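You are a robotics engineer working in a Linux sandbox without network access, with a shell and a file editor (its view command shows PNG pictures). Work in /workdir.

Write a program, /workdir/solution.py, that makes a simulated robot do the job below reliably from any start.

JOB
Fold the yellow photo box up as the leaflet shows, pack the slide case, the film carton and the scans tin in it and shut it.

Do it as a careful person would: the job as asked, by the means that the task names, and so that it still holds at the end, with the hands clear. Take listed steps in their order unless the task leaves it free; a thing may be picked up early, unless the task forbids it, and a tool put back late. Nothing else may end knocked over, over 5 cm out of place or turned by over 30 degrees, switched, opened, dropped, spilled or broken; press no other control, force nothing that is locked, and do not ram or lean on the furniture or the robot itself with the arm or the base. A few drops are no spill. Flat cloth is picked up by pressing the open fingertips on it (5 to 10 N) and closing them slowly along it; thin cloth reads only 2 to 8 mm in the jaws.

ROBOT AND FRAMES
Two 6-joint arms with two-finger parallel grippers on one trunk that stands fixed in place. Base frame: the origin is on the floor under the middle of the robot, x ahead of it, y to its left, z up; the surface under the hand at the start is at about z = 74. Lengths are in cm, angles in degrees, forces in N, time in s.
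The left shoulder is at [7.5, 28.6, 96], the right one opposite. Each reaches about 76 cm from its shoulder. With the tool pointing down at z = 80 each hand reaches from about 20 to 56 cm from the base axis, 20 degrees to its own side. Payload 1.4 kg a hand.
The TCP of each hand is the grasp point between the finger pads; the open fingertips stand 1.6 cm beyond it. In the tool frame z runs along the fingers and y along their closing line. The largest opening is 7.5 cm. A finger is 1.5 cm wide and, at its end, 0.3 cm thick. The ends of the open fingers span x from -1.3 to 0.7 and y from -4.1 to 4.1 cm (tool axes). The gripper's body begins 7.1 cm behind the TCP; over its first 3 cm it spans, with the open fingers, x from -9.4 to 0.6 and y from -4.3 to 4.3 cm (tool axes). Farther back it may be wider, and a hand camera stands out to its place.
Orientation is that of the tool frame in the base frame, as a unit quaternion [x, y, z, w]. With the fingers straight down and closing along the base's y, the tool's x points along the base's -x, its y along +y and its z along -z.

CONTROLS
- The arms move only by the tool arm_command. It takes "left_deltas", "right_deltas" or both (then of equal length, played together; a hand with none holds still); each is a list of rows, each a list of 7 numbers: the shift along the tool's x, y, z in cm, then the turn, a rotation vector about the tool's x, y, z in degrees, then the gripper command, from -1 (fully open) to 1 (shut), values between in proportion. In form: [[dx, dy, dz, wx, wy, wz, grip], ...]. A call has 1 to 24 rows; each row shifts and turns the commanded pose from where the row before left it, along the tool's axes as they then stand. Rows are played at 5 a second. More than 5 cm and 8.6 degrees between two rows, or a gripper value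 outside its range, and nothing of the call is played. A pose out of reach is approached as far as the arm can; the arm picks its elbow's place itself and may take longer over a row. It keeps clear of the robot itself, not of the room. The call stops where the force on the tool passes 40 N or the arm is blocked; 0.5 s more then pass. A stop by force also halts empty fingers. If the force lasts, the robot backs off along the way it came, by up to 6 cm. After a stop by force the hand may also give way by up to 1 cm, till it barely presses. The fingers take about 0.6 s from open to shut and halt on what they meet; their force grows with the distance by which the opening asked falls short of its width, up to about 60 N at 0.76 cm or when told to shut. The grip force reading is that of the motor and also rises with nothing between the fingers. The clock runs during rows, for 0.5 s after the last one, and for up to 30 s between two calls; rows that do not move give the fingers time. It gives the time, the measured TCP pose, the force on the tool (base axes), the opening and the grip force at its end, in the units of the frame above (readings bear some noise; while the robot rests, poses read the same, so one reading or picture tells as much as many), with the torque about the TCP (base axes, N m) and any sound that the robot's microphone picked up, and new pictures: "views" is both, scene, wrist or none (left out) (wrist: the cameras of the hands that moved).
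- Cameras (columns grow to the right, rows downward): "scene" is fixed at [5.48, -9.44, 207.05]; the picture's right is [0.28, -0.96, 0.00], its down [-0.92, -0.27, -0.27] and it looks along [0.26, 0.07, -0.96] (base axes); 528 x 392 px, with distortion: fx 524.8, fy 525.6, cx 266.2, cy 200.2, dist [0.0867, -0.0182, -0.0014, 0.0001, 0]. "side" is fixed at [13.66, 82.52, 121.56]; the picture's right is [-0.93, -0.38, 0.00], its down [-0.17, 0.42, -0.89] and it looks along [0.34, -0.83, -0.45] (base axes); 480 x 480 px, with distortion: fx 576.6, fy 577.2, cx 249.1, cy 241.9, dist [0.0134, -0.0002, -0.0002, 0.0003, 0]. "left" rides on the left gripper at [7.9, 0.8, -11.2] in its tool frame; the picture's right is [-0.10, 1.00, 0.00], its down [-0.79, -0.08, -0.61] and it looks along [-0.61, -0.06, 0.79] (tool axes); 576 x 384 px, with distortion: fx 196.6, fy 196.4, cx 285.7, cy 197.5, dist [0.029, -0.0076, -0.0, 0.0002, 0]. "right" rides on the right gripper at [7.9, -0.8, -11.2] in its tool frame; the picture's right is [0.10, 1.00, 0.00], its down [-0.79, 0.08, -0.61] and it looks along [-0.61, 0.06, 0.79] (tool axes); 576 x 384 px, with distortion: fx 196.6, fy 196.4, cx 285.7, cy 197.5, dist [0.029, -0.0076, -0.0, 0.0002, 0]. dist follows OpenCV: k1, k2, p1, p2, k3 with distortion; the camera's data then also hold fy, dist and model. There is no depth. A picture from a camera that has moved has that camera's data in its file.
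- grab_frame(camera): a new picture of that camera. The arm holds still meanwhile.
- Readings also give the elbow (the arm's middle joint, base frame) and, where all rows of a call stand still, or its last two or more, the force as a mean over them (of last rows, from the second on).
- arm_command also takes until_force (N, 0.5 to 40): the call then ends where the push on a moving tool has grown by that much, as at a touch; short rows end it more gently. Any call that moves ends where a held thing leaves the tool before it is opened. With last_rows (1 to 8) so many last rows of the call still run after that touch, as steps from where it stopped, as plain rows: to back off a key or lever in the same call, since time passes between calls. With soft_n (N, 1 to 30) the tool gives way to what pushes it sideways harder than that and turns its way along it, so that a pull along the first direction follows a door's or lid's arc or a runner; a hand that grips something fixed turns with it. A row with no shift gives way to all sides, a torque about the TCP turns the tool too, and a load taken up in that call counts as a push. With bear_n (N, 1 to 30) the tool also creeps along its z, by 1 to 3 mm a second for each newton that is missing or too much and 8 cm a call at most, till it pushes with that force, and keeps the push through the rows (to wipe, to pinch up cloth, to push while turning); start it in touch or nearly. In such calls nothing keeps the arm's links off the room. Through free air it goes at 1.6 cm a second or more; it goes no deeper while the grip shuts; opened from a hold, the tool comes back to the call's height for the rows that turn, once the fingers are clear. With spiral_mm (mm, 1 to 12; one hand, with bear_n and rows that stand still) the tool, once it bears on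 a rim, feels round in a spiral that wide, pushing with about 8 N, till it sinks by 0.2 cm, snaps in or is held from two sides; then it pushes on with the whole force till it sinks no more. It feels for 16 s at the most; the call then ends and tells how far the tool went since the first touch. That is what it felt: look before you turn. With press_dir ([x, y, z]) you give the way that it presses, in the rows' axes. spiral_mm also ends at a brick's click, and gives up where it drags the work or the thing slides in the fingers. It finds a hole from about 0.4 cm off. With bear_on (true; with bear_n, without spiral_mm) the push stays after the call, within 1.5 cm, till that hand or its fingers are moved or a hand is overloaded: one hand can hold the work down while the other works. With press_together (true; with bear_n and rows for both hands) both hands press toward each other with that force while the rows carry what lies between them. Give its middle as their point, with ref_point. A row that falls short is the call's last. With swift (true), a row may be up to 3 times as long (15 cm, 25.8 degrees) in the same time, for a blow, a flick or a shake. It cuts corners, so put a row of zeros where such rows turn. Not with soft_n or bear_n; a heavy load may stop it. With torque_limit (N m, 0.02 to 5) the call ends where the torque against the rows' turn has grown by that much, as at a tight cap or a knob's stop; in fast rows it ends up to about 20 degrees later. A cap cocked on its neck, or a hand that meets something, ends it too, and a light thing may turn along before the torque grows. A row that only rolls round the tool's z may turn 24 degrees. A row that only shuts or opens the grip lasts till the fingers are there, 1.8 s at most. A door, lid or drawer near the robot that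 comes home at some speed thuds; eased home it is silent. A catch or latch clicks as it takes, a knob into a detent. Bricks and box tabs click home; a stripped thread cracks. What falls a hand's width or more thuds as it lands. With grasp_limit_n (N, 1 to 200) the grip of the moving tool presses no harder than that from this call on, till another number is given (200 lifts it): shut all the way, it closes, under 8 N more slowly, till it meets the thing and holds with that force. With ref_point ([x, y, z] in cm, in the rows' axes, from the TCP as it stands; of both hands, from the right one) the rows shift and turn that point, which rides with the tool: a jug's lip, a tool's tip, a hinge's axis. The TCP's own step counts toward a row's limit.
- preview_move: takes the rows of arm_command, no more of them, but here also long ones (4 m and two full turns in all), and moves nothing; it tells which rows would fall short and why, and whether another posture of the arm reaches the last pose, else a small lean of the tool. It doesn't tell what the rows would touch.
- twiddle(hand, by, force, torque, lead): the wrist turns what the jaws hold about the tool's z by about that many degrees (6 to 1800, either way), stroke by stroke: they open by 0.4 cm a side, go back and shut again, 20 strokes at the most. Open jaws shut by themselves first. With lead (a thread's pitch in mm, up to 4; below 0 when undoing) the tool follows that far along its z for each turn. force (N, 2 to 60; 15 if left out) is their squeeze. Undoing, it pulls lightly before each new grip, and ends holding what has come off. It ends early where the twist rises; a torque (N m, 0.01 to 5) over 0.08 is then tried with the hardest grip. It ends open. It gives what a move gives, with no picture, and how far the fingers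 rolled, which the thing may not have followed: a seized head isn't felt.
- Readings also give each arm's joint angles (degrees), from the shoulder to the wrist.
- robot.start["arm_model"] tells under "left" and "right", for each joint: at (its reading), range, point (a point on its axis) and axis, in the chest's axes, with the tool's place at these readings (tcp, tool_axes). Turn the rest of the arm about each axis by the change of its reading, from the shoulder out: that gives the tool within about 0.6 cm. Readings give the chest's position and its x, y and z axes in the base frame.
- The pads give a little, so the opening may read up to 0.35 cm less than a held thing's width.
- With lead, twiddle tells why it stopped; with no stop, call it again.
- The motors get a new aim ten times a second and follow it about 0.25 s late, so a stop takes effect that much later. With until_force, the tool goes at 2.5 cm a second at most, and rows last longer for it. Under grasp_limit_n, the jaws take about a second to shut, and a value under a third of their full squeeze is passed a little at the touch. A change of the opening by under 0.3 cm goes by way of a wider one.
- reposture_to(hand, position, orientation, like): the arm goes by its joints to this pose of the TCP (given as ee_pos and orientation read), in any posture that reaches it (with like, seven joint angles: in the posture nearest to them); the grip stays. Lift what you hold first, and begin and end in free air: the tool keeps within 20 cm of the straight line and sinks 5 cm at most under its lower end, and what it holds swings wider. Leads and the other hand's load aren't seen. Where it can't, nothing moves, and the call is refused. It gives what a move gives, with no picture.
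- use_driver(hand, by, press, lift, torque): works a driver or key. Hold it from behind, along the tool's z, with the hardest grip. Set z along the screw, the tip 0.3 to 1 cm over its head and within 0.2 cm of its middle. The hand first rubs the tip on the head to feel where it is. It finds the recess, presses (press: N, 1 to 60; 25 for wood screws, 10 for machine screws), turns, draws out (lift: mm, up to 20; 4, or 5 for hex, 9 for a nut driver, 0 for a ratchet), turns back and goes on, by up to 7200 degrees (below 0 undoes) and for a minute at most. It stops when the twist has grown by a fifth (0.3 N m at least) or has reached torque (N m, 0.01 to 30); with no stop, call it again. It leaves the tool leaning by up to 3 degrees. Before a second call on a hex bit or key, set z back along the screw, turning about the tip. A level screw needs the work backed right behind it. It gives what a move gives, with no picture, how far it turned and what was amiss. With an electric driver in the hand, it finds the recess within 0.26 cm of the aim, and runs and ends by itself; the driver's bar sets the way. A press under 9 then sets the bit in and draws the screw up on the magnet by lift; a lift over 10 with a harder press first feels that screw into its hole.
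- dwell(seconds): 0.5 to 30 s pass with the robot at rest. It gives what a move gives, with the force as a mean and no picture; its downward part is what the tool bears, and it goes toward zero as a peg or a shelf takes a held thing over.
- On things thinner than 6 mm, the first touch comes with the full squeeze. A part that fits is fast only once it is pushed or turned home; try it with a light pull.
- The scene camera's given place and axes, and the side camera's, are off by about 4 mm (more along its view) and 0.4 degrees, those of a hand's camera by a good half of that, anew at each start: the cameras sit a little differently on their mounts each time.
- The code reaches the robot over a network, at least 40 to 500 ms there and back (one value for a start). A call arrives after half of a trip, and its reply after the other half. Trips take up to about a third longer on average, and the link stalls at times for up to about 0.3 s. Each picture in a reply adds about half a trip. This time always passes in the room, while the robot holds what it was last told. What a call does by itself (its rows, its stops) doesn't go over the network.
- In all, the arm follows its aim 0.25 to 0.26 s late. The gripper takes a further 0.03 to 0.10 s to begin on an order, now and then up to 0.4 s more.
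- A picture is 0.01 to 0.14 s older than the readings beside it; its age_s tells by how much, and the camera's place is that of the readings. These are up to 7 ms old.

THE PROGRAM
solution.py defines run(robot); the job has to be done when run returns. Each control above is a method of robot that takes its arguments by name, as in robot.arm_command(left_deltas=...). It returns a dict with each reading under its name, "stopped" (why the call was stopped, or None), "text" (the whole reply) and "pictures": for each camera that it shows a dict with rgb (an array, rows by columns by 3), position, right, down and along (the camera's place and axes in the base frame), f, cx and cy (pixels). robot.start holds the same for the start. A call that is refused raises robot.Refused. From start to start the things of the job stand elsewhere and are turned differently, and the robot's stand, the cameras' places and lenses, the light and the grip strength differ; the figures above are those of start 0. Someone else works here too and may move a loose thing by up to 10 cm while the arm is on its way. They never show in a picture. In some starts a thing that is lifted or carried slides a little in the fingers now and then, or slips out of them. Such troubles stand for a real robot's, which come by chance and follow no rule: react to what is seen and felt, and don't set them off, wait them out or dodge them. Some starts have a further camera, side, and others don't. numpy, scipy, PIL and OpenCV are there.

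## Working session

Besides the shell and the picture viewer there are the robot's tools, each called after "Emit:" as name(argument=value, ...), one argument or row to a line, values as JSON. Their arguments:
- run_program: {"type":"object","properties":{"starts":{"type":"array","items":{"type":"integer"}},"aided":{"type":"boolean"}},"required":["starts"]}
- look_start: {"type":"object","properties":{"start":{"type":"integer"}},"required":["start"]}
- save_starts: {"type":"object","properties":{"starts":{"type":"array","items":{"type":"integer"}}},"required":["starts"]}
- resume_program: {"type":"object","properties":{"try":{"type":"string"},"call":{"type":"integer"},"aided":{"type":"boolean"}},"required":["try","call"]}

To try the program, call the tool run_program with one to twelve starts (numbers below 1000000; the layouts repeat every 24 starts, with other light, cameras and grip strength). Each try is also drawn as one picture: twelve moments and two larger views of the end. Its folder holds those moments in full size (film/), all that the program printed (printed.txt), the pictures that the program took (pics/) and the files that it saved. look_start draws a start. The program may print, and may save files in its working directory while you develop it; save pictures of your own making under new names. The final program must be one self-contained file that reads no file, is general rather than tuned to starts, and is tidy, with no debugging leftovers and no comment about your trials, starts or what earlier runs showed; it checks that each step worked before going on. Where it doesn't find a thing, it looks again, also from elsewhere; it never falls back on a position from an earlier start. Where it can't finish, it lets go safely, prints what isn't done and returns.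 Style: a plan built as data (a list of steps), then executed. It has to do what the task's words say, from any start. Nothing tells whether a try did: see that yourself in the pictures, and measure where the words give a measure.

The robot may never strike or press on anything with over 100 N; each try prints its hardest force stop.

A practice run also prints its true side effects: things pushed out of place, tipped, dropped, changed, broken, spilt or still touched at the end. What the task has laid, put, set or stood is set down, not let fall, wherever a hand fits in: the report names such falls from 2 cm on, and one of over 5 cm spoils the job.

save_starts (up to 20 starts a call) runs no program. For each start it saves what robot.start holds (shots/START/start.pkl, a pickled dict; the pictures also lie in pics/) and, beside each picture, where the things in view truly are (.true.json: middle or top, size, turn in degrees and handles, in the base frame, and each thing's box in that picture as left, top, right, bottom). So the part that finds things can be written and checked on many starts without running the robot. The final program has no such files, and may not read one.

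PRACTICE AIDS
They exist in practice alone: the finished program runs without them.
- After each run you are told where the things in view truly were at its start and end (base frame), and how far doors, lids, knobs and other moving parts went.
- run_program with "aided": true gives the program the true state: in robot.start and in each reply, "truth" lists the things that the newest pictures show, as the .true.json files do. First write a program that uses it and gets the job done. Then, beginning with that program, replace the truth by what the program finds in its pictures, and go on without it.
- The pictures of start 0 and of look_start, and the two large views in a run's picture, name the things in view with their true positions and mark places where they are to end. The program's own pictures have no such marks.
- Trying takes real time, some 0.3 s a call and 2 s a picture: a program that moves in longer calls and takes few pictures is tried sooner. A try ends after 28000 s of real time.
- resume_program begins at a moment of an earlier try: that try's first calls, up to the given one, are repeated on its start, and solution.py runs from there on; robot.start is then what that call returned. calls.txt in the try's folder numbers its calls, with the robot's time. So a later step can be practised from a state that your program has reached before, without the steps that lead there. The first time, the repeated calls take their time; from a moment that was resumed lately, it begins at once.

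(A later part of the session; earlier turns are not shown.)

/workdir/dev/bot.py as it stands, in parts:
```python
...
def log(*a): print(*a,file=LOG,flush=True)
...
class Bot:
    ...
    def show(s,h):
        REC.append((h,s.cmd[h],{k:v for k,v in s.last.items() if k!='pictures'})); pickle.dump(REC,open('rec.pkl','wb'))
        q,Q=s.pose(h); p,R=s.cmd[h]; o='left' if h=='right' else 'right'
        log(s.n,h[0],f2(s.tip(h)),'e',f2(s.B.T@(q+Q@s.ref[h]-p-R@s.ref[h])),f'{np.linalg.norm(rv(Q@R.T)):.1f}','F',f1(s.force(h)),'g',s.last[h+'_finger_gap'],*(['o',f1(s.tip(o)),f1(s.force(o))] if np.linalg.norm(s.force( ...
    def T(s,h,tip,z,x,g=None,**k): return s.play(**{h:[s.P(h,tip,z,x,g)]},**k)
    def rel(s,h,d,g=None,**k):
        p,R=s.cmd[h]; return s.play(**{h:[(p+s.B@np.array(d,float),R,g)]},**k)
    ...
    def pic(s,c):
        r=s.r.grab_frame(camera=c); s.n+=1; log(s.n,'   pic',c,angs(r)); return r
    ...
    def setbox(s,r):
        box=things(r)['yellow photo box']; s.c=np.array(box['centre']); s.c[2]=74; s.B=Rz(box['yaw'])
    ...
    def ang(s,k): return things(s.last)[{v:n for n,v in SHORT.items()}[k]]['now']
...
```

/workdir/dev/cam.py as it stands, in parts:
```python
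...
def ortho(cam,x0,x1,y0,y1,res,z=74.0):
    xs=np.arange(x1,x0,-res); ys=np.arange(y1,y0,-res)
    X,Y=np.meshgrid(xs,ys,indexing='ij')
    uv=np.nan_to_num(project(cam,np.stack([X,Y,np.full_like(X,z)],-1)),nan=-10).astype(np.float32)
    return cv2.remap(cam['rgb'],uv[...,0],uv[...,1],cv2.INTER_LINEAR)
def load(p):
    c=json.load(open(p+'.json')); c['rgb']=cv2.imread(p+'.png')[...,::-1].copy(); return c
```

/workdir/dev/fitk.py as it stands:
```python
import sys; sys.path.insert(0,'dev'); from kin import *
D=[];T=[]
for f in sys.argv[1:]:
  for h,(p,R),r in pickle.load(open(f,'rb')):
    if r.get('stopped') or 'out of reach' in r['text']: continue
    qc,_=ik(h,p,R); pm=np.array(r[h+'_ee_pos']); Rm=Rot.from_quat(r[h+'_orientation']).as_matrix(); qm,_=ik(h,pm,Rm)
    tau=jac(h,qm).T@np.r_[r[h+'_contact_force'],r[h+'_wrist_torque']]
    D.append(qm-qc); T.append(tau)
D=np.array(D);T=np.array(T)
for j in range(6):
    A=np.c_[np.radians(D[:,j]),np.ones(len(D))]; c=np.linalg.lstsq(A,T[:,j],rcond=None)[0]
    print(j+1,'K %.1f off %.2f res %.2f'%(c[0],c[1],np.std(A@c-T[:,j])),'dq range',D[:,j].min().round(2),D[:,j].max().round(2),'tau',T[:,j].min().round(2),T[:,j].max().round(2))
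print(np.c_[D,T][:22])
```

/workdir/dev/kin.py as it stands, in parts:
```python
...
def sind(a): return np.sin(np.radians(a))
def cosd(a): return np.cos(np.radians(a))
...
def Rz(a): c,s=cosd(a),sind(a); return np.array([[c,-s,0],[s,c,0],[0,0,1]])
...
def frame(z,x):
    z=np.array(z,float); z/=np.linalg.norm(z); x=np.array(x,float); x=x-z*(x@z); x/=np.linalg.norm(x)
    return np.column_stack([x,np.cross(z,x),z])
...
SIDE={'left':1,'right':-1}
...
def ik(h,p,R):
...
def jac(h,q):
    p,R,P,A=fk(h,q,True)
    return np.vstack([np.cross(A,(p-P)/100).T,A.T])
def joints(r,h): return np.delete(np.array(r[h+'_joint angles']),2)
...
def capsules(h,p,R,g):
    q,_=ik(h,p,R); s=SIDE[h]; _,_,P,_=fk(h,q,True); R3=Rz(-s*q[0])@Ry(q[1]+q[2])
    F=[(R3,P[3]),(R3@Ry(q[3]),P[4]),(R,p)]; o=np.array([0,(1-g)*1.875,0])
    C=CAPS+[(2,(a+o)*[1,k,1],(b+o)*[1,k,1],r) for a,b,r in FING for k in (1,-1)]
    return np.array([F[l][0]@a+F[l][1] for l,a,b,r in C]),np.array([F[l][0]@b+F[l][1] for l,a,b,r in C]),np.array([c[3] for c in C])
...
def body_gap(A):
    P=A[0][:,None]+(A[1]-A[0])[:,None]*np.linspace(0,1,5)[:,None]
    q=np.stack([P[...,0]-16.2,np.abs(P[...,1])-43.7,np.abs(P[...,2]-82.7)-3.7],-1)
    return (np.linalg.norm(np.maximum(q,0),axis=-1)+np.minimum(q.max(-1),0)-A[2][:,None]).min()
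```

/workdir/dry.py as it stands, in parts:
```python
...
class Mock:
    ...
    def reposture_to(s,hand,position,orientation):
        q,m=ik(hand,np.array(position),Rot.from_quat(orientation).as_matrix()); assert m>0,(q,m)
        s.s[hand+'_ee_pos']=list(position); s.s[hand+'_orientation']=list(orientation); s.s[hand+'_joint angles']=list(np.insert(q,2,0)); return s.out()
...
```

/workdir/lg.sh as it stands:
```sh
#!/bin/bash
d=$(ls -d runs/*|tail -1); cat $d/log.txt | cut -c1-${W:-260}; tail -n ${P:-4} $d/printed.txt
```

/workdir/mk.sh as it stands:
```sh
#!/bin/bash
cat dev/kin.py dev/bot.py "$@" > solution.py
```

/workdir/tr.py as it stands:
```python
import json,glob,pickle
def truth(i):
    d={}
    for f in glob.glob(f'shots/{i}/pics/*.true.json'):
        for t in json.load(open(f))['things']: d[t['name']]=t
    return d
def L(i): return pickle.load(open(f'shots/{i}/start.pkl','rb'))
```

```bash
cd /workdir; ./lg.sh | sed 's/ o \[[^]]*\] \[[^]]*\]//; s/g 7.5 //'
```

```text
1 r [51.16 7.29 74.50] e [0.00 0.00 0.00] 0.0 F [-0.1 -10.7 26.3] g 0.0 STOP  B46.6,8.1,74.1,-10
    ! stopped in row 6 (right hand): the force on the tool passed its limit at 40 N (the readings are from after the stop); the commanded pose is now the measured one
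== 18 3 12.615486860275269
2    pic scene  B46.6,8.1,74.1,-10
3 l [-15.47 5.78 1.55] e [-0.97 0.28 0.05] 2.7 F [1.2 -0.1 0.7]   B46.6,8.1,74.1,-10
4 l [-14.76 5.69 -0.00] e [-0.26 0.19 0.50] 1.0 F [-5.8 -2.3 24.0] g 7.48   B46.6,8.1,74.1,-10
5 l [-13.37 5.91 0.13] e [-2.37 0.41 -0.23] 5.2 F [-7.0 2.5 2.8]   B46.8,8.1,74.1,-11
6 l [-13.24 5.98 0.22] e [-2.24 0.48 -0.43] 5.1 F [-6.3 1.6 -1.2]   B46.9,8.2,74.1,-11
7 l [-10.47 5.16 3.63] e [0.03 -0.34 -0.23] 0.9 F [-0.7 -0.1 -1.5]  LS=1.0 B46.9,8.2,74.1,-11
8    pic left LS=1.0 B46.9,8.2,74.1,-11
9 l [-16.58 5.59 2.21] e [-0.58 0.09 -0.29] 2.2 F [1.0 -0.7 -1.2]  LS=1.0 B46.9,8.2,74.1,-11
== 20 4.5 33.07822799682617
10    pic scene LS=1.0 B46.9,8.2,74.1,-11
11 l [-15.14 5.50 1.44] e [-0.64 -0.00 -0.06] 1.4 F [-2.2 0.6 0.9]  LS=1.0 B46.9,8.2,74.1,-11
12 l [-14.95 5.49 -0.02] e [-0.45 -0.01 0.48] 1.1 F [-8.3 -3.3 30.4] g 7.48  LS=1.0 B46.9,8.3,74.1,-11
13 l [-12.54 6.26 0.30] e [-3.04 0.76 -0.48] 6.6 F [-7.2 1.9 0.9]  LS=1.6 B47.7,8.3,74.1,-14
14 l [-12.23 6.26 0.44] e [-2.73 0.76 -0.64] 6.0 F [-5.0 2.0 -3.5]  LS=2.7 B48.0,8.2,74.1,-14
15 l [-8.87 5.17 4.14] e [0.13 -0.33 -0.14] 0.9 F [1.0 -0.2 -1.1]   B48.0,8.2,74.1,-14
16    pic left  B48.0,8.2,74.1,-14
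17 l [-16.60 5.61 2.37] e [-0.60 0.11 -0.13] 1.9 F [2.4 0.5 -0.6]   B48.0,8.3,74.1,-14
== 30 3.5 55.134363889694214
18    pic scene  B48.0,8.3,74.1,-14
19 l [-15.36 5.47 1.18] e [-0.86 -0.03 -0.32] 2.3 F [-0.3 -0.5 1.6]   B48.0,8.3,74.1,-14
20 l [-14.84 5.51 0.11] e [0.00 -0.00 0.00] 0.0 F [-6.7 -1.9 16.7] g 7.48 STOP  B47.9,8.3,74.1,-14
    ! stopped in row 4 (left hand): the force on the tool passed its limit at 43 N (the readings are from after the stop); the commanded pose is now the measured one
21 l [-11.91 5.61 0.79] e [-1.41 0.11 -0.61] 3.3 F [-0.9 1.1 1.4]   B48.3,8.3,74.2,-16
22 l [-10.82 5.40 1.19] e [-0.32 -0.10 -0.51] 0.9 F [-0.2 -0.3 -2.0]   B48.3,8.3,74.2,-16
23 l [-9.85 5.36 4.58] e [0.15 -0.14 -0.32] 0.9 F [-0.5 0.1 -1.5]   B48.3,8.3,74.2,-16
24    pic left  B48.3,8.3,74.2,-16
25 l [-16.66 5.68 1.97] e [-0.66 0.18 -0.53] 2.2 F [1.3 -1.4 -1.4]   B48.3,8.3,74.1,-16
== 14 4 76.37338161468506
26    pic scene  B48.3,8.3,74.1,-16
27 l [-13.83 5.46 1.42] e [0.67 -0.04 -0.08] 2.4 F [-1.5 0.7 1.2]   B48.3,8.3,74.1,-16
28 l [-15.01 5.71 -0.05] e [-0.51 0.21 0.45] 1.5 F [-4.2 -3.0 23.0] g 7.48   B48.3,8.3,74.1,-16
29 l [-14.40 5.88 0.04] e [-4.40 0.38 -0.16] 9.2 F [-10.0 -0.8 9.5]   B48.3,8.3,74.1,-16
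30 l [-13.30 5.88 0.08] e [-3.30 0.38 -0.42] 7.1 F [-5.1 0.5 2.8]   B48.6,8.2,74.2,-16
31 l [-9.43 5.37 3.24] e [0.07 -0.13 -0.46] 0.8 F [-0.0 -0.6 -3.1]  LS=1.3 B50.4,7.3,74.1,-18
32    pic left LS=1.3 B50.4,7.3,74.1,-18
33 l [-16.63 5.68 2.13] e [-0.63 0.18 -0.37] 1.9 F [2.5 -0.3 -0.8]  LS=1.3 B50.4,7.3,74.1,-18
34 l [-12.71 5.26 3.32] e [0.29 -0.24 -0.18] 1.2 F [-3.1 0.3 0.7]  LS=1.3 B50.4,7.3,74.1,-18
35 l [-13.38 5.54 0.02] e [-0.38 0.04 0.22] 1.1 F [-3.8 -2.1 14.7]  LS=1.3 B50.4,7.3,74.1,-18
36 l [-13.52 5.47 2.78] e [0.48 -0.03 -0.22] 0.7 F [2.0 -0.8 -0.4]  LS=1.3 B50.4,7.4,74.1,-18
109.08627104759216
```

```bash
cd /workdir
cat > dev/e7.py <<'EOF'
def run(robot):
    b=Bot(robot); T=b.T; P=b.P; x=[0,1,0]; Y=0
    b.setbox(b.pic('scene')); b.rel('right',[0,0,5]); b.rel('right',[0,-14,5])
    for th0,lim in ((3,11),(5,14)):
        b.setbox(b.pic('scene')); b.ref['left']=np.array([0,3.75,1.6]); zl=lambda th:[sind(th),0,-cosd(th)]
        T('left',[-7,Y,2],zl(th0),x,g=-1)
        T('left',[-7,Y,-.3],zl(th0),x,step=.5); log('  torque',b.last['left_wrist_torque'])
        T('left',[-7,Y,-.3],zl(th0),x,g=1,grasp_limit_n=lim,hold=5); log('  torque',b.last['left_wrist_torque'],b.last['left_grip_force'])
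        b.pic('left'); gap=b.last['left_finger_gap']
        if gap<4: T('left',[-7,Y,4],zl(th0),x,g=-1); continue
        b.ref['left']=np.array([0,gap/2,1.6]); xa=-7-(7.5-gap)/2
        for th in (0,-3,-6,-9,-13,-18,-24,-30):
            T('left',[xa,Y,-.3],zl(th),x,turn=2); log('  torque',b.last['left_wrist_torque'],b.last['left_grip_force'])
            if b.last['left_finger_gap']<3: break
        b.pic('side'); b.pic('left')
        b.rel('left',[0,0,0],g=-1,n=3); b.rel('left',[0,0,4]); b.pic('side')
        if b.ang('LS')>4: break
EOF
./mk.sh dev/e7.py
```

```text
(no output)
```

Emit:
resume_program(
  try="014_start4",
  call=5,
  aided=true,
)

```text
start 4: the program crashed; ended at 66 s after 33 calls; force stops 0; side effects: lab box left side is still touched; picture: runs/023_start4/film.png
truly, at the start (base frame, cm): yellow photo box middle [46.4, 6.8, 74.1], turned -10.0 degrees; slide case middle [43.4, -26.5, 75.1], turned -178.0 degrees; yellow photo box inside top [46.4, 7.0, 74.3], turned -10.0 degrees; film carton middle [68.9, -16.6, 75.9], turned 145.0 degrees; scans tin middle [48.6, -15.7, 74.9], turned 83.0 degrees; yellow photo box left side middle [35.3, 8.9, 74.1], turned to -0.0 degrees (shut 90.0, open 0.0); yellow photo box left front ear middle [33.4, -1.2, 74.1], turned to -0.0 degrees (shut 90.0, open 0.0); yellow photo box left back ear middle [37.1, 18.9, 74.1], turned to 0.0 degrees (shut 90.0, open 0.0); yellow photo box front wall middle [44.5, -3.3, 74.1], turned to -0.0 degrees (shut 90.0, open 0.0); yellow photo box inner wall middle [43.5, -9.2, 74.1], turned to -0.0 degrees (shut 90.0, open 0.0); yellow photo box wall top middle [44.0, -6.3, 74.1], turned to -0.0 degrees (shut 90.0, open 0.0); yellow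 photo box back wall middle [48.3, 17.0, 74.1], turned to -0.0 degrees (shut 90.0, open 0.0); yellow photo box left lid wing middle [40.0, 28.8, 74.1], turned to 0.0 degrees (shut 90.0, open 0.0); yellow photo box right front ear middle [55.7, -5.3, 74.1], turned to -0.0 degrees (shut 90.0, open 0.0); yellow photo box right side middle [57.5, 4.8, 74.1], turned to -0.0 degrees (shut 90.0, open 0.0); yellow photo box lid middle [50.0, 26.6, 74.1], turned to 0.0 degrees (shut 90.0, open 0.0)
truly, at the end (base frame, cm): yellow photo box middle [47.5, 8.3, 74.1], turned -9.0 degrees; slide case middle [43.4, -26.5, 75.1], turned -178.0 degrees; yellow photo box inside top [47.5, 8.5, 74.3], turned -9.0 degrees; film carton middle [68.9, -16.6, 75.9], turned 145.0 degrees; scans tin middle [48.6, -15.7, 74.9], turned 83.0 degrees; yellow photo box left side middle [36.3, 10.1, 74.5], turned to 7.1 degrees (shut 90.0, open 0.0); yellow photo box inner wall middle [44.8, -7.8, 74.2], turned to -0.0 degrees (shut 90.0, open 0.0); yellow photo box left back ear middle [38.0, 20.2, 74.5], turned to 0.2 degrees (shut 90.0, open 0.0); yellow photo box wall top middle [45.3, -4.8, 74.2], turned to -0.0 degrees (shut 90.0, open 0.0); yellow photo box left front ear middle [34.7, 0.0, 74.5], turned to 0.2 degrees (shut 90.0, open 0.0); yellow photo box front wall middle [45.8, -1.9, 74.2], turned to 0.1 degrees (shut 90.0, open 0.0); yellow photo box right front ear middle [57.0, -3.6, 74.2], turned to 0.0 degrees (shut 90.0, open 0.0); yellow photo box back wall middle [49.1, 18.5, 74.1], turned to 0.0 degrees (shut 90.0, open 0.0); yellow photo box left lid wing middle [40.7, 30.1, 74.2], turned to 0.3 degrees (shut 90.0, open 0.0); yellow photo box right side middle [58.6, 6.5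, 74.2], turned to 0.1 degrees (shut 90.0, open 0.0); yellow photo box lid middle [50.7, 28.2, 74.2], turned to -0.0 degrees (shut 90.0, open 0.0)
truly, parts that move: yellow photo box left side turns from 90 (shut) to 0 (open) degrees: -0 at the start, -0 to 32.5 on the way, 7.1 at the end; yellow photo box left front ear turns from 90 (shut) to 0 (open) degrees: -0 at the start, -0 to 0.2 on the way, 0.2 at the end; yellow photo box left back ear turns from 90 (shut) to 0 (open) degrees: 0 at the start, 0 to 0.2 on the way, 0.2 at the end; yellow photo box front wall turns from 90 (shut) to 0 (open) degrees: -0 at the start, -0 to 0.1 on the way, 0.1 at the end; yellow photo box inner wall turns from 90 (shut) to 0 (open) degrees: -0 at the start, -0 to -0 on the way, -0 at the end; yellow photo box wall top turns from 90 (shut) to 0 (open) degrees: -0 at the start, -0 to -0 on the way, -0 at the end; yellow photo box back wall turns from 90 (shut) to 0 (open) degrees: -0 at the start, -0 to 0.1 on the way, 0 at the end; yellow photo box left lid wing turns from 90 (shut) to 0 (open) degrees: 0 at the start, 0 to 0.3 on the way, 0.3 at the end
Traceback (most recent call last):
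  File "solution.py", line 185, in run
    b.rel('left',[0,0,0],g=-1,n=3); b.rel('left',[0,0,4]); b.pic('side')
                                    ~~~~~^^^^^^^^^^^^^^^^
  File "solution.py", line 140, in rel
    p,R=s.cmd[h]; return s.play(**{h:[(p+s.B@np.array(d,float),R,g)]},**k)
                         ~~~~~~^^^^^^^^^^^^^^^^^^^^^^^^^^^^^^^^^^^^^^^^^^^
  File "solution.py", line 106, in play
    if mg<1: log('IK',h,q.round(),mg); raise RuntimeError('reach')
                                       ^^^^^^^^^^^^^^^^^^^^^^^^^^^
RuntimeError: reach
```

```bash
cd /workdir; ./lg.sh | sed 's/ o \[[^]]*\] \[[^]]*\]//'
```

```text
1    pic scene  B46.5,7.3,74.1,-10
2 r [4.85 0.08 2.38] e [0.29 0.07 -2.76] 3.4 F [0.3 -0.1 -1.2] g 0.0   B46.5,7.5,74.1,-10
3 r [4.38 -14.02 8.05] e [-0.18 -0.03 -2.09] 4.9 F [3.5 1.0 -1.7] g 0.0   B46.5,7.5,74.1,-10
4    pic scene  B46.5,7.5,74.1,-10
5 l [-7.07 -0.13 2.27] e [-0.07 -0.13 0.27] 1.5 F [-1.1 1.8 0.7] g 7.5   B46.5,7.5,74.1,-10
6 l [-6.94 0.04 0.40] e [0.06 0.04 0.70] 0.7 F [-0.6 -0.7 13.9] g 7.5   B46.5,7.5,74.1,-10
  torque [0.13, 0.58, 0.11]
7 l [-7.20 0.12 0.31] e [-0.20 0.12 0.61] 0.8 F [-1.7 -2.9 15.8] g 6.09   B46.3,7.5,74.1,-10
  torque [-0.01, 0.05, 0.0] 9.0
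8    pic left  B46.3,7.5,74.1,-10
9 l [-7.79 0.13 0.28] e [-0.08 0.13 0.58] 0.8 F [-6.1 -1.2 12.1] g 6.09  LS=2.5 B46.4,7.6,74.1,-10
  torque [-0.12, -0.4, -0.12] 8.2
10 l [-7.82 0.12 0.32] e [-0.11 0.12 0.62] 1.0 F [-4.9 -1.3 9.6] g 6.07  LS=5.7 B46.4,7.6,74.1,-10
  torque [-0.1, -0.36, -0.07] 7.9
11 l [-7.81 0.11 0.30] e [-0.11 0.11 0.60] 1.0 F [-4.7 0.4 9.9] g 6.07  LS=9.3 B46.4,7.6,74.1,-10
  torque [-0.03, -0.42, -0.04] 7.1
12 l [-7.26 0.07 0.16] e [0.44 0.07 0.46] 1.3 F [-0.8 -0.6 5.1] g 2.86   B46.0,7.5,74.1,-11
  torque [0.02, -0.11, 0.02] 0.0
13    pic side  B45.9,7.5,74.1,-11
14    pic left  B45.7,7.5,74.1,-11
15 l [-9.73 0.30 0.51] e [-2.02 0.30 0.81] 4.2 F [-1.6 -2.8 11.0] g 7.43   B46.1,7.8,74.1,-11
16 l [-7.48 -0.31 3.36] e [0.23 -0.31 -0.34] 0.8 F [0.6 0.0 -0.8] g 7.5   B46.3,7.8,74.1,-11
17    pic side  B46.3,7.8,74.1,-11
18    pic scene  B46.3,7.8,74.1,-11
19 l [-7.99 0.30 1.58] e [-0.99 0.30 -0.42] 3.1 F [0.8 -0.9 -1.6] g 7.5   B46.3,7.8,74.1,-11
20 l [-7.02 0.10 0.55] e [-0.02 0.10 0.85] 1.0 F [-1.0 -2.7 21.9] g 7.5   B46.3,7.8,74.1,-11
  torque [0.21, 0.84, 0.11]
21 l [-7.88 0.29 0.29] e [-0.88 0.29 0.59] 2.2 F [-3.7 -4.3 21.6] g 4.98   B46.0,7.9,74.1,-11
  torque [-0.03, -0.01, -0.01] 12.9
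22    pic left  B46.0,7.9,74.1,-11
23 l [-8.40 0.32 0.30] e [-0.14 0.32 0.60] 1.2 F [-4.5 -0.1 10.9] g 4.96  LS=2.6 B46.7,8.0,74.1,-10
  torque [0.01, -0.34, -0.01] 11.5
24 l [-8.43 0.34 0.31] e [-0.17 0.34 0.61] 1.2 F [-4.8 -0.8 10.4] g 4.96  LS=5.9 B46.7,8.0,74.1,-10
  torque [0.0, -0.31, 0.0] 11.2
25 l [-8.42 0.35 0.32] e [-0.16 0.35 0.62] 1.3 F [-4.9 -1.0 10.8] g 4.96  LS=8.7 B46.7,8.0,74.1,-10
  torque [-0.03, -0.4, 0.0] 11.7
26 l [-8.44 0.33 0.33] e [-0.18 0.33 0.63] 1.6 F [-4.6 0.3 8.8] g 4.96  LS=11 B46.7,8.0,74.1,-10
  torque [-0.02, -0.37, 0.0] 11.1
27 l [-8.43 0.37 0.36] e [-0.17 0.37 0.66] 1.3 F [-3.8 -0.0 8.3] g 4.96  LS=16 B46.7,8.0,74.1,-10
  torque [-0.08, -0.42, -0.06] 11.7
28 l [-8.49 0.39 0.41] e [-0.23 0.39 0.71] 1.3 F [-3.2 0.4 8.3] g 4.96  LS=20 B46.7,8.0,74.1,-10
  torque [-0.07, -0.38, -0.06] 11.2
29 l [-8.51 0.40 0.49] e [-0.25 0.40 0.79] 1.6 F [-3.6 -0.1 6.0] g 4.94  LS=26 B46.7,8.0,74.1,-10
  torque [-0.13, -0.35, -0.13] 10.9
30 l [-8.53 0.43 0.55] e [-0.27 0.43 0.85] 1.6 F [-2.9 1.6 6.0] g 4.94  LS=32 B46.7,8.0,74.1,-10
  torque [-0.04, -0.32, -0.1] 10.8
31    pic side LS=32 B46.7,8.0,74.1,-10
32    pic left LS=32 B46.7,8.0,74.1,-10
33 l [-9.81 0.82 1.44] e [-1.55 0.82 1.74] 4.5 F [-0.7 -0.0 0.9] g 7.48  LS=7.1 B47.5,8.3,74.1,-9
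IK left [ 35.  63.  56.  89.  78. -69.] -0.6182650747837215
  File "solution.py", line 106, in play
    if mg<1: log('IK',h,q.round(),mg); raise RuntimeError('reach')
                                       ^^^^^^^^^^^^^^^^^^^^^^^^^^^
RuntimeError: reach
```

```bash
cd /workdir
cat > dev/reach1.py <<'EOF'
import sys; sys.path.insert(0,'dev'); from kin import *
def best(h,c,yaw,hinge,out,half,ths,r=3.8):
    B=Rz(yaw); hinge=np.array([*hinge,0.]); out=np.array([*out,0.]); a=np.cross(out,[0,0,1]); bm=-99
    for psi in (-30,-15,0,15,30):
      for s in (1,-1):
        for t in (-half,0,half):
            m=99
            for th in ths:
                u=out*cosd(th)+np.array([0,0,sind(th)]); z=-(cosd(psi)*u+sind(psi)*a)
                R=B@frame(z,s*a); p=np.array([*c,74])+B@(hinge+r*u+t*a)
                q,mg=ik(h,p,R); m=min(m,mg)
                if m<=bm: break
                if m>0: m=min(m,5*body_gap(capsules(h,p,R,0)))
            bm=max(bm,m)
    return bm
for name,hg,out in (('LS',(-8.65,0),(-1,0)),('RS',(8.65,0),(1,0))):
  for ths in ((50,90,140),(70,90,140)):
    print(name,ths,'cols y=-5,5,15,25 ; per yaw -30,-10,10,30; L/R margins')
    for x in (28,34,40,46):
        print(x,' | '.join(' '.join('%3d/%-3d'%tuple(max(-9,min(30,best(h,(x,y),yaw,hg,out,4,ths))) for h in SIDE) for y in (-5,5,15,25)) for yaw in (-30,-10,10,30)))
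EOF
python3 dev/reach1.py
cat > dev/orth.py <<'EOF'
import sys; sys.path.insert(0,'dev'); sys.path.insert(0,'.'); from cam import *; from tr import *
ims=[]
for i in range(24):
    c=L(i)['pictures']['scene']; m=ortho(c,5,85,-55,70,.42)[...,::-1].copy()
    for x in (20,40,60): cv2.line(m,(0,int((85-x)/.42)),(8,int((85-x)/.42)),(255,255,255),1)
    for s in (30,-30): cv2.circle(m,(int((70-s)/.42),int((85-6)/.42)),int(53/.42),(0,255,0),1)
    cv2.line(m,(0,int((85-16.2)/.42)),(300,int((85-16.2)/.42)),(0,0,255),1)
    cv2.putText(m,str(i),(12,14),0,.5,(255,255,255),1); ims.append(m)
cv2.imwrite('v/a.png',np.vstack([np.hstack(ims[i:i+4]) for i in range(0,24,4)]))
EOF
python3 dev/orth.py
```

```text
LS (50, 90, 140) cols y=-5,5,15,25 ; per yaw -30,-10,10,30; L/R margins
28  -5/-9   -2/-9   -3/-9   -3/-9  |  -9/-9   -5/-9    0/-9    0/-9  |  -9/-5   -9/-9   -7/-9   -1/-9  |  -9/-2   -9/-5   -6/-9   -1/-9 
34  -9/-1    1/-8    1/-8    1/-9  |  -3/-9   -1/-9   -1/-9   -2/-9  |  -9/-1   -9/-3   -8/-9   -2/-9  |  -8/1    -1/-9   -1/-9    1/-9 
40  -9/17   -9/13   -3/6     1/-9  |  -1/5     3/2     3/0     0/-9  |   2/3     5/-1    5/-9    0/-9  |  13/-9   17/-9   16/-9   11/-9 
46  -9/30   -9/29   -9/20    4/-9  |  -9/-1   -9/-9   -9/-9   -9/-9  |  -9/-9   -1/-9    6/-9    0/-9  |  29/-9   30/-9   25/-9    9/-9 
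LS (70, 90, 140) cols y=-5,5,15,25 ; per yaw -30,-10,10,30; L/R margins
28   4/-1    5/-5    5/-9    5/-9  |  -9/-9   -3/-9   -1/-9   -1/-9  |  -9/-3   -9/-9   -6/-9    0/-9  |  -5/5    -1/4     0/-9    3/-9 
34  -9/7     1/5     6/3     9/-9  |   0/5    10/4    11/1     9/-9  |   4/10    5/0     5/-9    7/-9  |   5/1     7/-9   11/-9   11/-9 
40  -9/30   -9/30   -1/23   10/-9  |  -1/19    3/24    3/6     2/-9  |  24/3    19/-1   13/-9   11/-9  |  30/-9   30/-9   30/-9   21/-9 
46  -9/30   -9/30   -9/27    4/-9  |  -9/-1   -9/-9   -9/-9   -9/-9  |  -9/-9   -1/-9    5/-9    0/-9  |  30/-9   30/-9   25/-9    9/-9 
RS (50, 90, 140) cols y=-5,5,15,25 ; per yaw -30,-10,10,30; L/R margins
28  -9/18   -9/18   -7/8     0/0   |  -3/3     3/2     3/0     2/-9  |   2/3     3/-3    2/-9    1/-9  |  18/-9   18/-9   17/-9   10/-9 
34  -9/25   -9/28   -9/23   -2/4   |  -9/2    -9/-9   -9/-9   -9/-9  |  -9/-9    2/-9    6/-9   -2/-9  |  28/-9   25/-9   19/-9    6/-9 
40  -9/19   -9/26   -9/-9   -9/-9  |  -9/-9   -9/-9   -9/-9   -9/-9  |  -9/-9   -9/-9   -9/-9   -9/-9  |  26/-9   19/-9    5/-9    1/-9 
46  -9/-9   -9/-9   -9/-9   -9/-9  |  -9/-9   -9/-9   -9/-9   -9/-9  |  -9/-9   -9/-9   -9/-9   -9/-9  |  -9/-9   -9/-9    0/-9   -9/-9 
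RS (70, 90, 140) cols y=-5,5,15,25 ; per yaw -30,-10,10,30; L/R margins
28   4/23   17/18   19/9    19/0   |   7/10    6/8    13/2    20/-9  |   8/6    10/7    15/-8   18/-9  |  18/17   23/4    23/-9   23/-9 
34  -9/30   -3/30   11/27   18/18  |   7/20   20/18   22/16   18/-9  |  18/20   20/7    21/-9   18/-9  |  30/-3   30/-9   30/-9   25/-9 
40  -9/30   -9/30   -9/30   20/-9  |  -9/23   -9/6     3/-9    2/-9  |   6/-9   23/-9   20/-9   18/-9  |  30/-9   30/-9   30/-9   26/-9 
46  -9/30   -9/25   -9/-9   -8/-9  |  -9/5    -9/-9   -9/-9   -9/-9  |  -9/-9    5/-9    1/-9   -9/-9  |  25/-9   30/-9   29/-9   14/-9 
```

View /workdir/v/a.png

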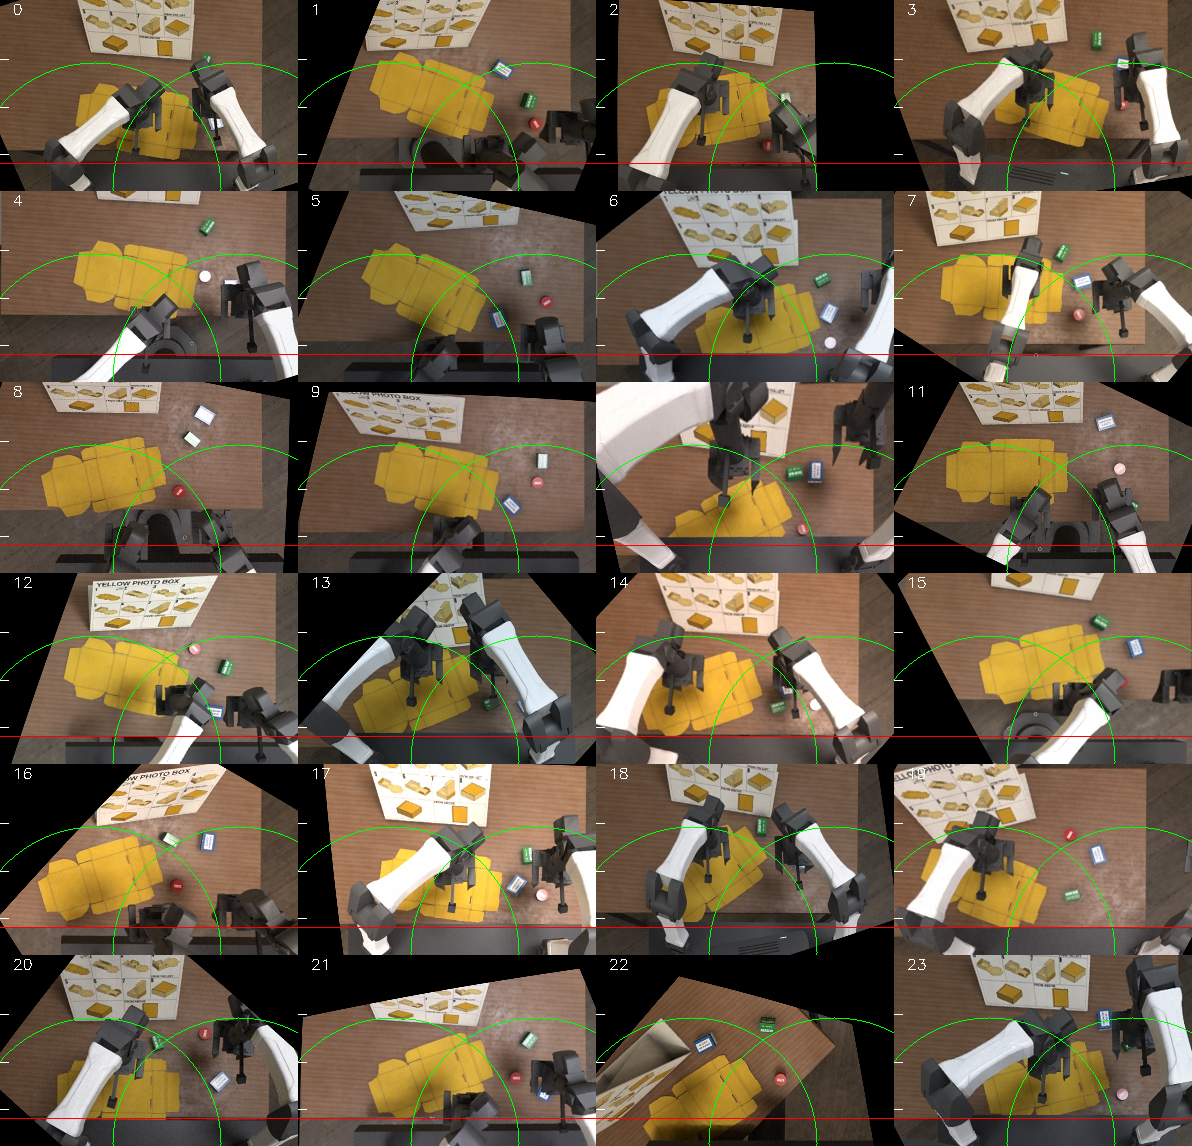

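```bash
cd /workdir
sed -i "s/if r.get('stopped') or/if h!='left' or r.get('stopped') or/; s/^print(np.c_.*//" dev/fitk.py; python3 dev/fitk.py runs/02[123]_start4/rec.pkl; python3 - <<'EOF'
from tr import *
import numpy as np
for i in (0,9,22,19):
    t=truth(i); print([ (n,v.get('centre'),v.get('size'),v.get('yaw')) for n,v in t.items() if 'photo box' not in n])
import sys; sys.path.insert(0,'dev'); from kin import *
for h,(p,R),r in pickle.load(open('runs/021_start4/rec.pkl','rb'))[:40:3]:
    qc,_=ik(h,p,R); pm=np.array(r[h+'_ee_pos']); Rm=Rot.from_quat(r[h+'_orientation']).as_matrix(); qm,_=ik(h,pm,Rm)
    print(qm-qc, jac(h,qm).T@np.r_[r[h+'_contact_force'],r[h+'_wrist_torque']], joints(r,h)-qm)
EOF
```

```text
1 K 119.7 off 0.40 res 0.52 dq range -0.49 0.47 tau -0.53 2.16
2 K 210.7 off -0.79 res 1.42 dq range -1.43 0.87 tau -10.4 2.29
3 K 146.6 off 0.13 res 1.13 dq range -1.33 0.73 tau -4.85 3.2
4 K 13.3 off 0.14 res 0.52 dq range -2.77 8.46 tau -0.59 2.73
5 K 10.1 off -0.02 res 0.17 dq range -2.29 1.4 tau -0.65 0.39
6 K 8.3 off 0.07 res 0.09 dq range -1.33 2.08 tau -0.15 0.52
[('slide case', [34.4, -20.0, 75.1], [7.5, 5.5, 2.2], 19.0), ('film carton', [58.0, -15.9, 75.9], [6.0, 3.8, 3.8], 160.0), ('scans tin', [49.2, -23.4, 74.9], [5.0, 5.0, 1.9], 42.0)]
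[('slide case', [33.7, -19.0, 75.1], [7.5, 5.5, 2.2], -135.0), ('film carton', [52.1, -31.5, 75.9], [6.0, 3.8, 3.8], 178.0), ('scans tin', [42.9, -29.9, 74.9], [5.0, 5.0, 1.9], 93.0)]
[('slide case', [50.1, 24.0, 75.1], [7.5, 5.5, 2.2], -63.0), ('film carton', [57.9, -2.0, 75.9], [6.0, 3.8, 3.8], 86.0), ('scans tin', [35.5, -7.1, 74.9], [5.0, 5.0, 1.9], 84.0)]
[('slide case', [45.9, -14.9, 75.1], [7.5, 5.5, 2.2], 17.0), ('film carton', [29.2, -4.6, 75.9], [6.0, 3.8, 3.8], -76.0), ('scans tin', [54.0, -3.5, 74.9], [5.0, 5.0, 1.9], -31.0)]
[-0.2  -0.42  0.14  0.93 -0.16 -1.08] [-0.53  0.02  0.74  0.62  0.31  0.05] [-0.02  0.09 -0.07  0.13 -0.04  0.06]
[ 0.24 -0.52 -0.19  3.09 -0.35  0.57] [ 1.13 -1.68  0.98  1.47 -0.24  0.28] [ 0.01  0.06 -0.09  0.15 -0.05 -0.03]
[ 0.41 -0.16  0.13  5.01 -1.33  1.25] [ 1.22 -1.54  0.42  1.02 -0.38  0.21] [ 0.    0.05 -0.09  0.06  0.03  0.06]
[ 0.17  0.33 -0.25 -0.22 -0.29  0.19] [ 0.3   0.31 -0.3  -0.42 -0.22 -0.03] [-0.06 -0.    0.08 -0.13 -0.01  0.02]
[-0.16  0.37 -0.62  2.67 -1.05 -1.1 ] [-0.26  0.12 -0.49 -0.37  0.09 -0.08] [-0.06  0.05 -0.08  0.08 -0.08  0.07]
[ 0.11 -0.62  0.08  3.2  -0.95  0.15] [ 0.91 -2.01  0.53  1.31 -0.13  0.26] [ 0.08  0.07 -0.1   0.08  0.07  0.1 ]
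[-0.05  0.09 -0.15  3.57 -1.6   0.59] [ 0.81  1.06  1.44  0.71 -0.57  0.15] [ 0.02  0.    0.03 -0.11  0.08  0.03]
[-0.06  0.18  0.02  0.46 -0.66 -0.08] [ 0.15  0.43  0.23  0.06 -0.19  0.05] [-0.06 -0.13  0.16 -0.07 -0.06 -0.  ]
[ 0.11 -0.18 -0.04 -1.03 -0.17  0.15] [-0.03  0.24  0.93  0.58  0.    0.08] [-0.05  0.05  0.03 -0.09 -0.02 -0.04]
[ 0.18 -0.35  0.17 -1.24  0.96  0.12] [-0.13  0.48  1.3   0.86  0.04  0.15] [-0.04  0.08 -0.14  0.13  0.    0.01]
[ 0.25 -0.56 -0.72  3.35 -0.06  0.56] [ 1.68 -3.47 -0.56  1.29 -0.36  0.25] [ 0.01  0.07 -0.04  0.1   0.   -0.01]
[ 0.34  0.01 -0.43  5.06 -1.14  1.16] [ 0.8  -1.3   0.8   1.48 -0.22  0.25] [-0.06 -0.   -0.06 -0.01 -0.04  0.01]
[ 0.14  0.49 -0.36  0.44 -0.18  0.25] [ 0.06 -0.28 -0.63 -0.4  -0.09 -0.04] [-0.05 -0.06  0.06  0.   -0.09 -0.09]
```

```bash
cd /workdir; ls; wc -l dev/*.py; cat mk.sh lg.sh mo.sh
```

```text
dev
dry.py
lg.sh
mk.sh
mo.sh
pics
runs
shots
solution.py
start0
tr.py
v
   41 dev/base0.py
   55 dev/base1.py
  107 dev/bot.py
   17 dev/cam.py
   18 dev/e1.py
   17 dev/e2.py
   26 dev/e3.py
   36 dev/e4.py
   10 dev/e5.py
   13 dev/e6.py
   17 dev/e7.py
   59 dev/fitcol.py
   13 dev/fitk.py
   32 dev/fitkin.py
   10 dev/idn.py
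   62 dev/kin.py
   17 dev/mont.py
    9 dev/orth.py
   29 dev/outl.py
   20 dev/reach1.py
  608 total
#!/bin/bash
cat dev/kin.py dev/bot.py "$@" > solution.py
#!/bin/bash
d=$(ls -d runs/*|tail -1); cat $d/log.txt | cut -c1-${W:-260}; tail -n ${P:-4} $d/printed.txt
#!/bin/bash
# mo.sh cam cols scale crop [first]
d=${D:-$(ls -d runs/*|tail -1)}; python3 dev/mont.py v/a.png $2 $3 $(for f in $d/pics/*$1.png; do echo $f${4:+:$4}; done | tail -n +${5:-2} | head -n ${6:-100})
```

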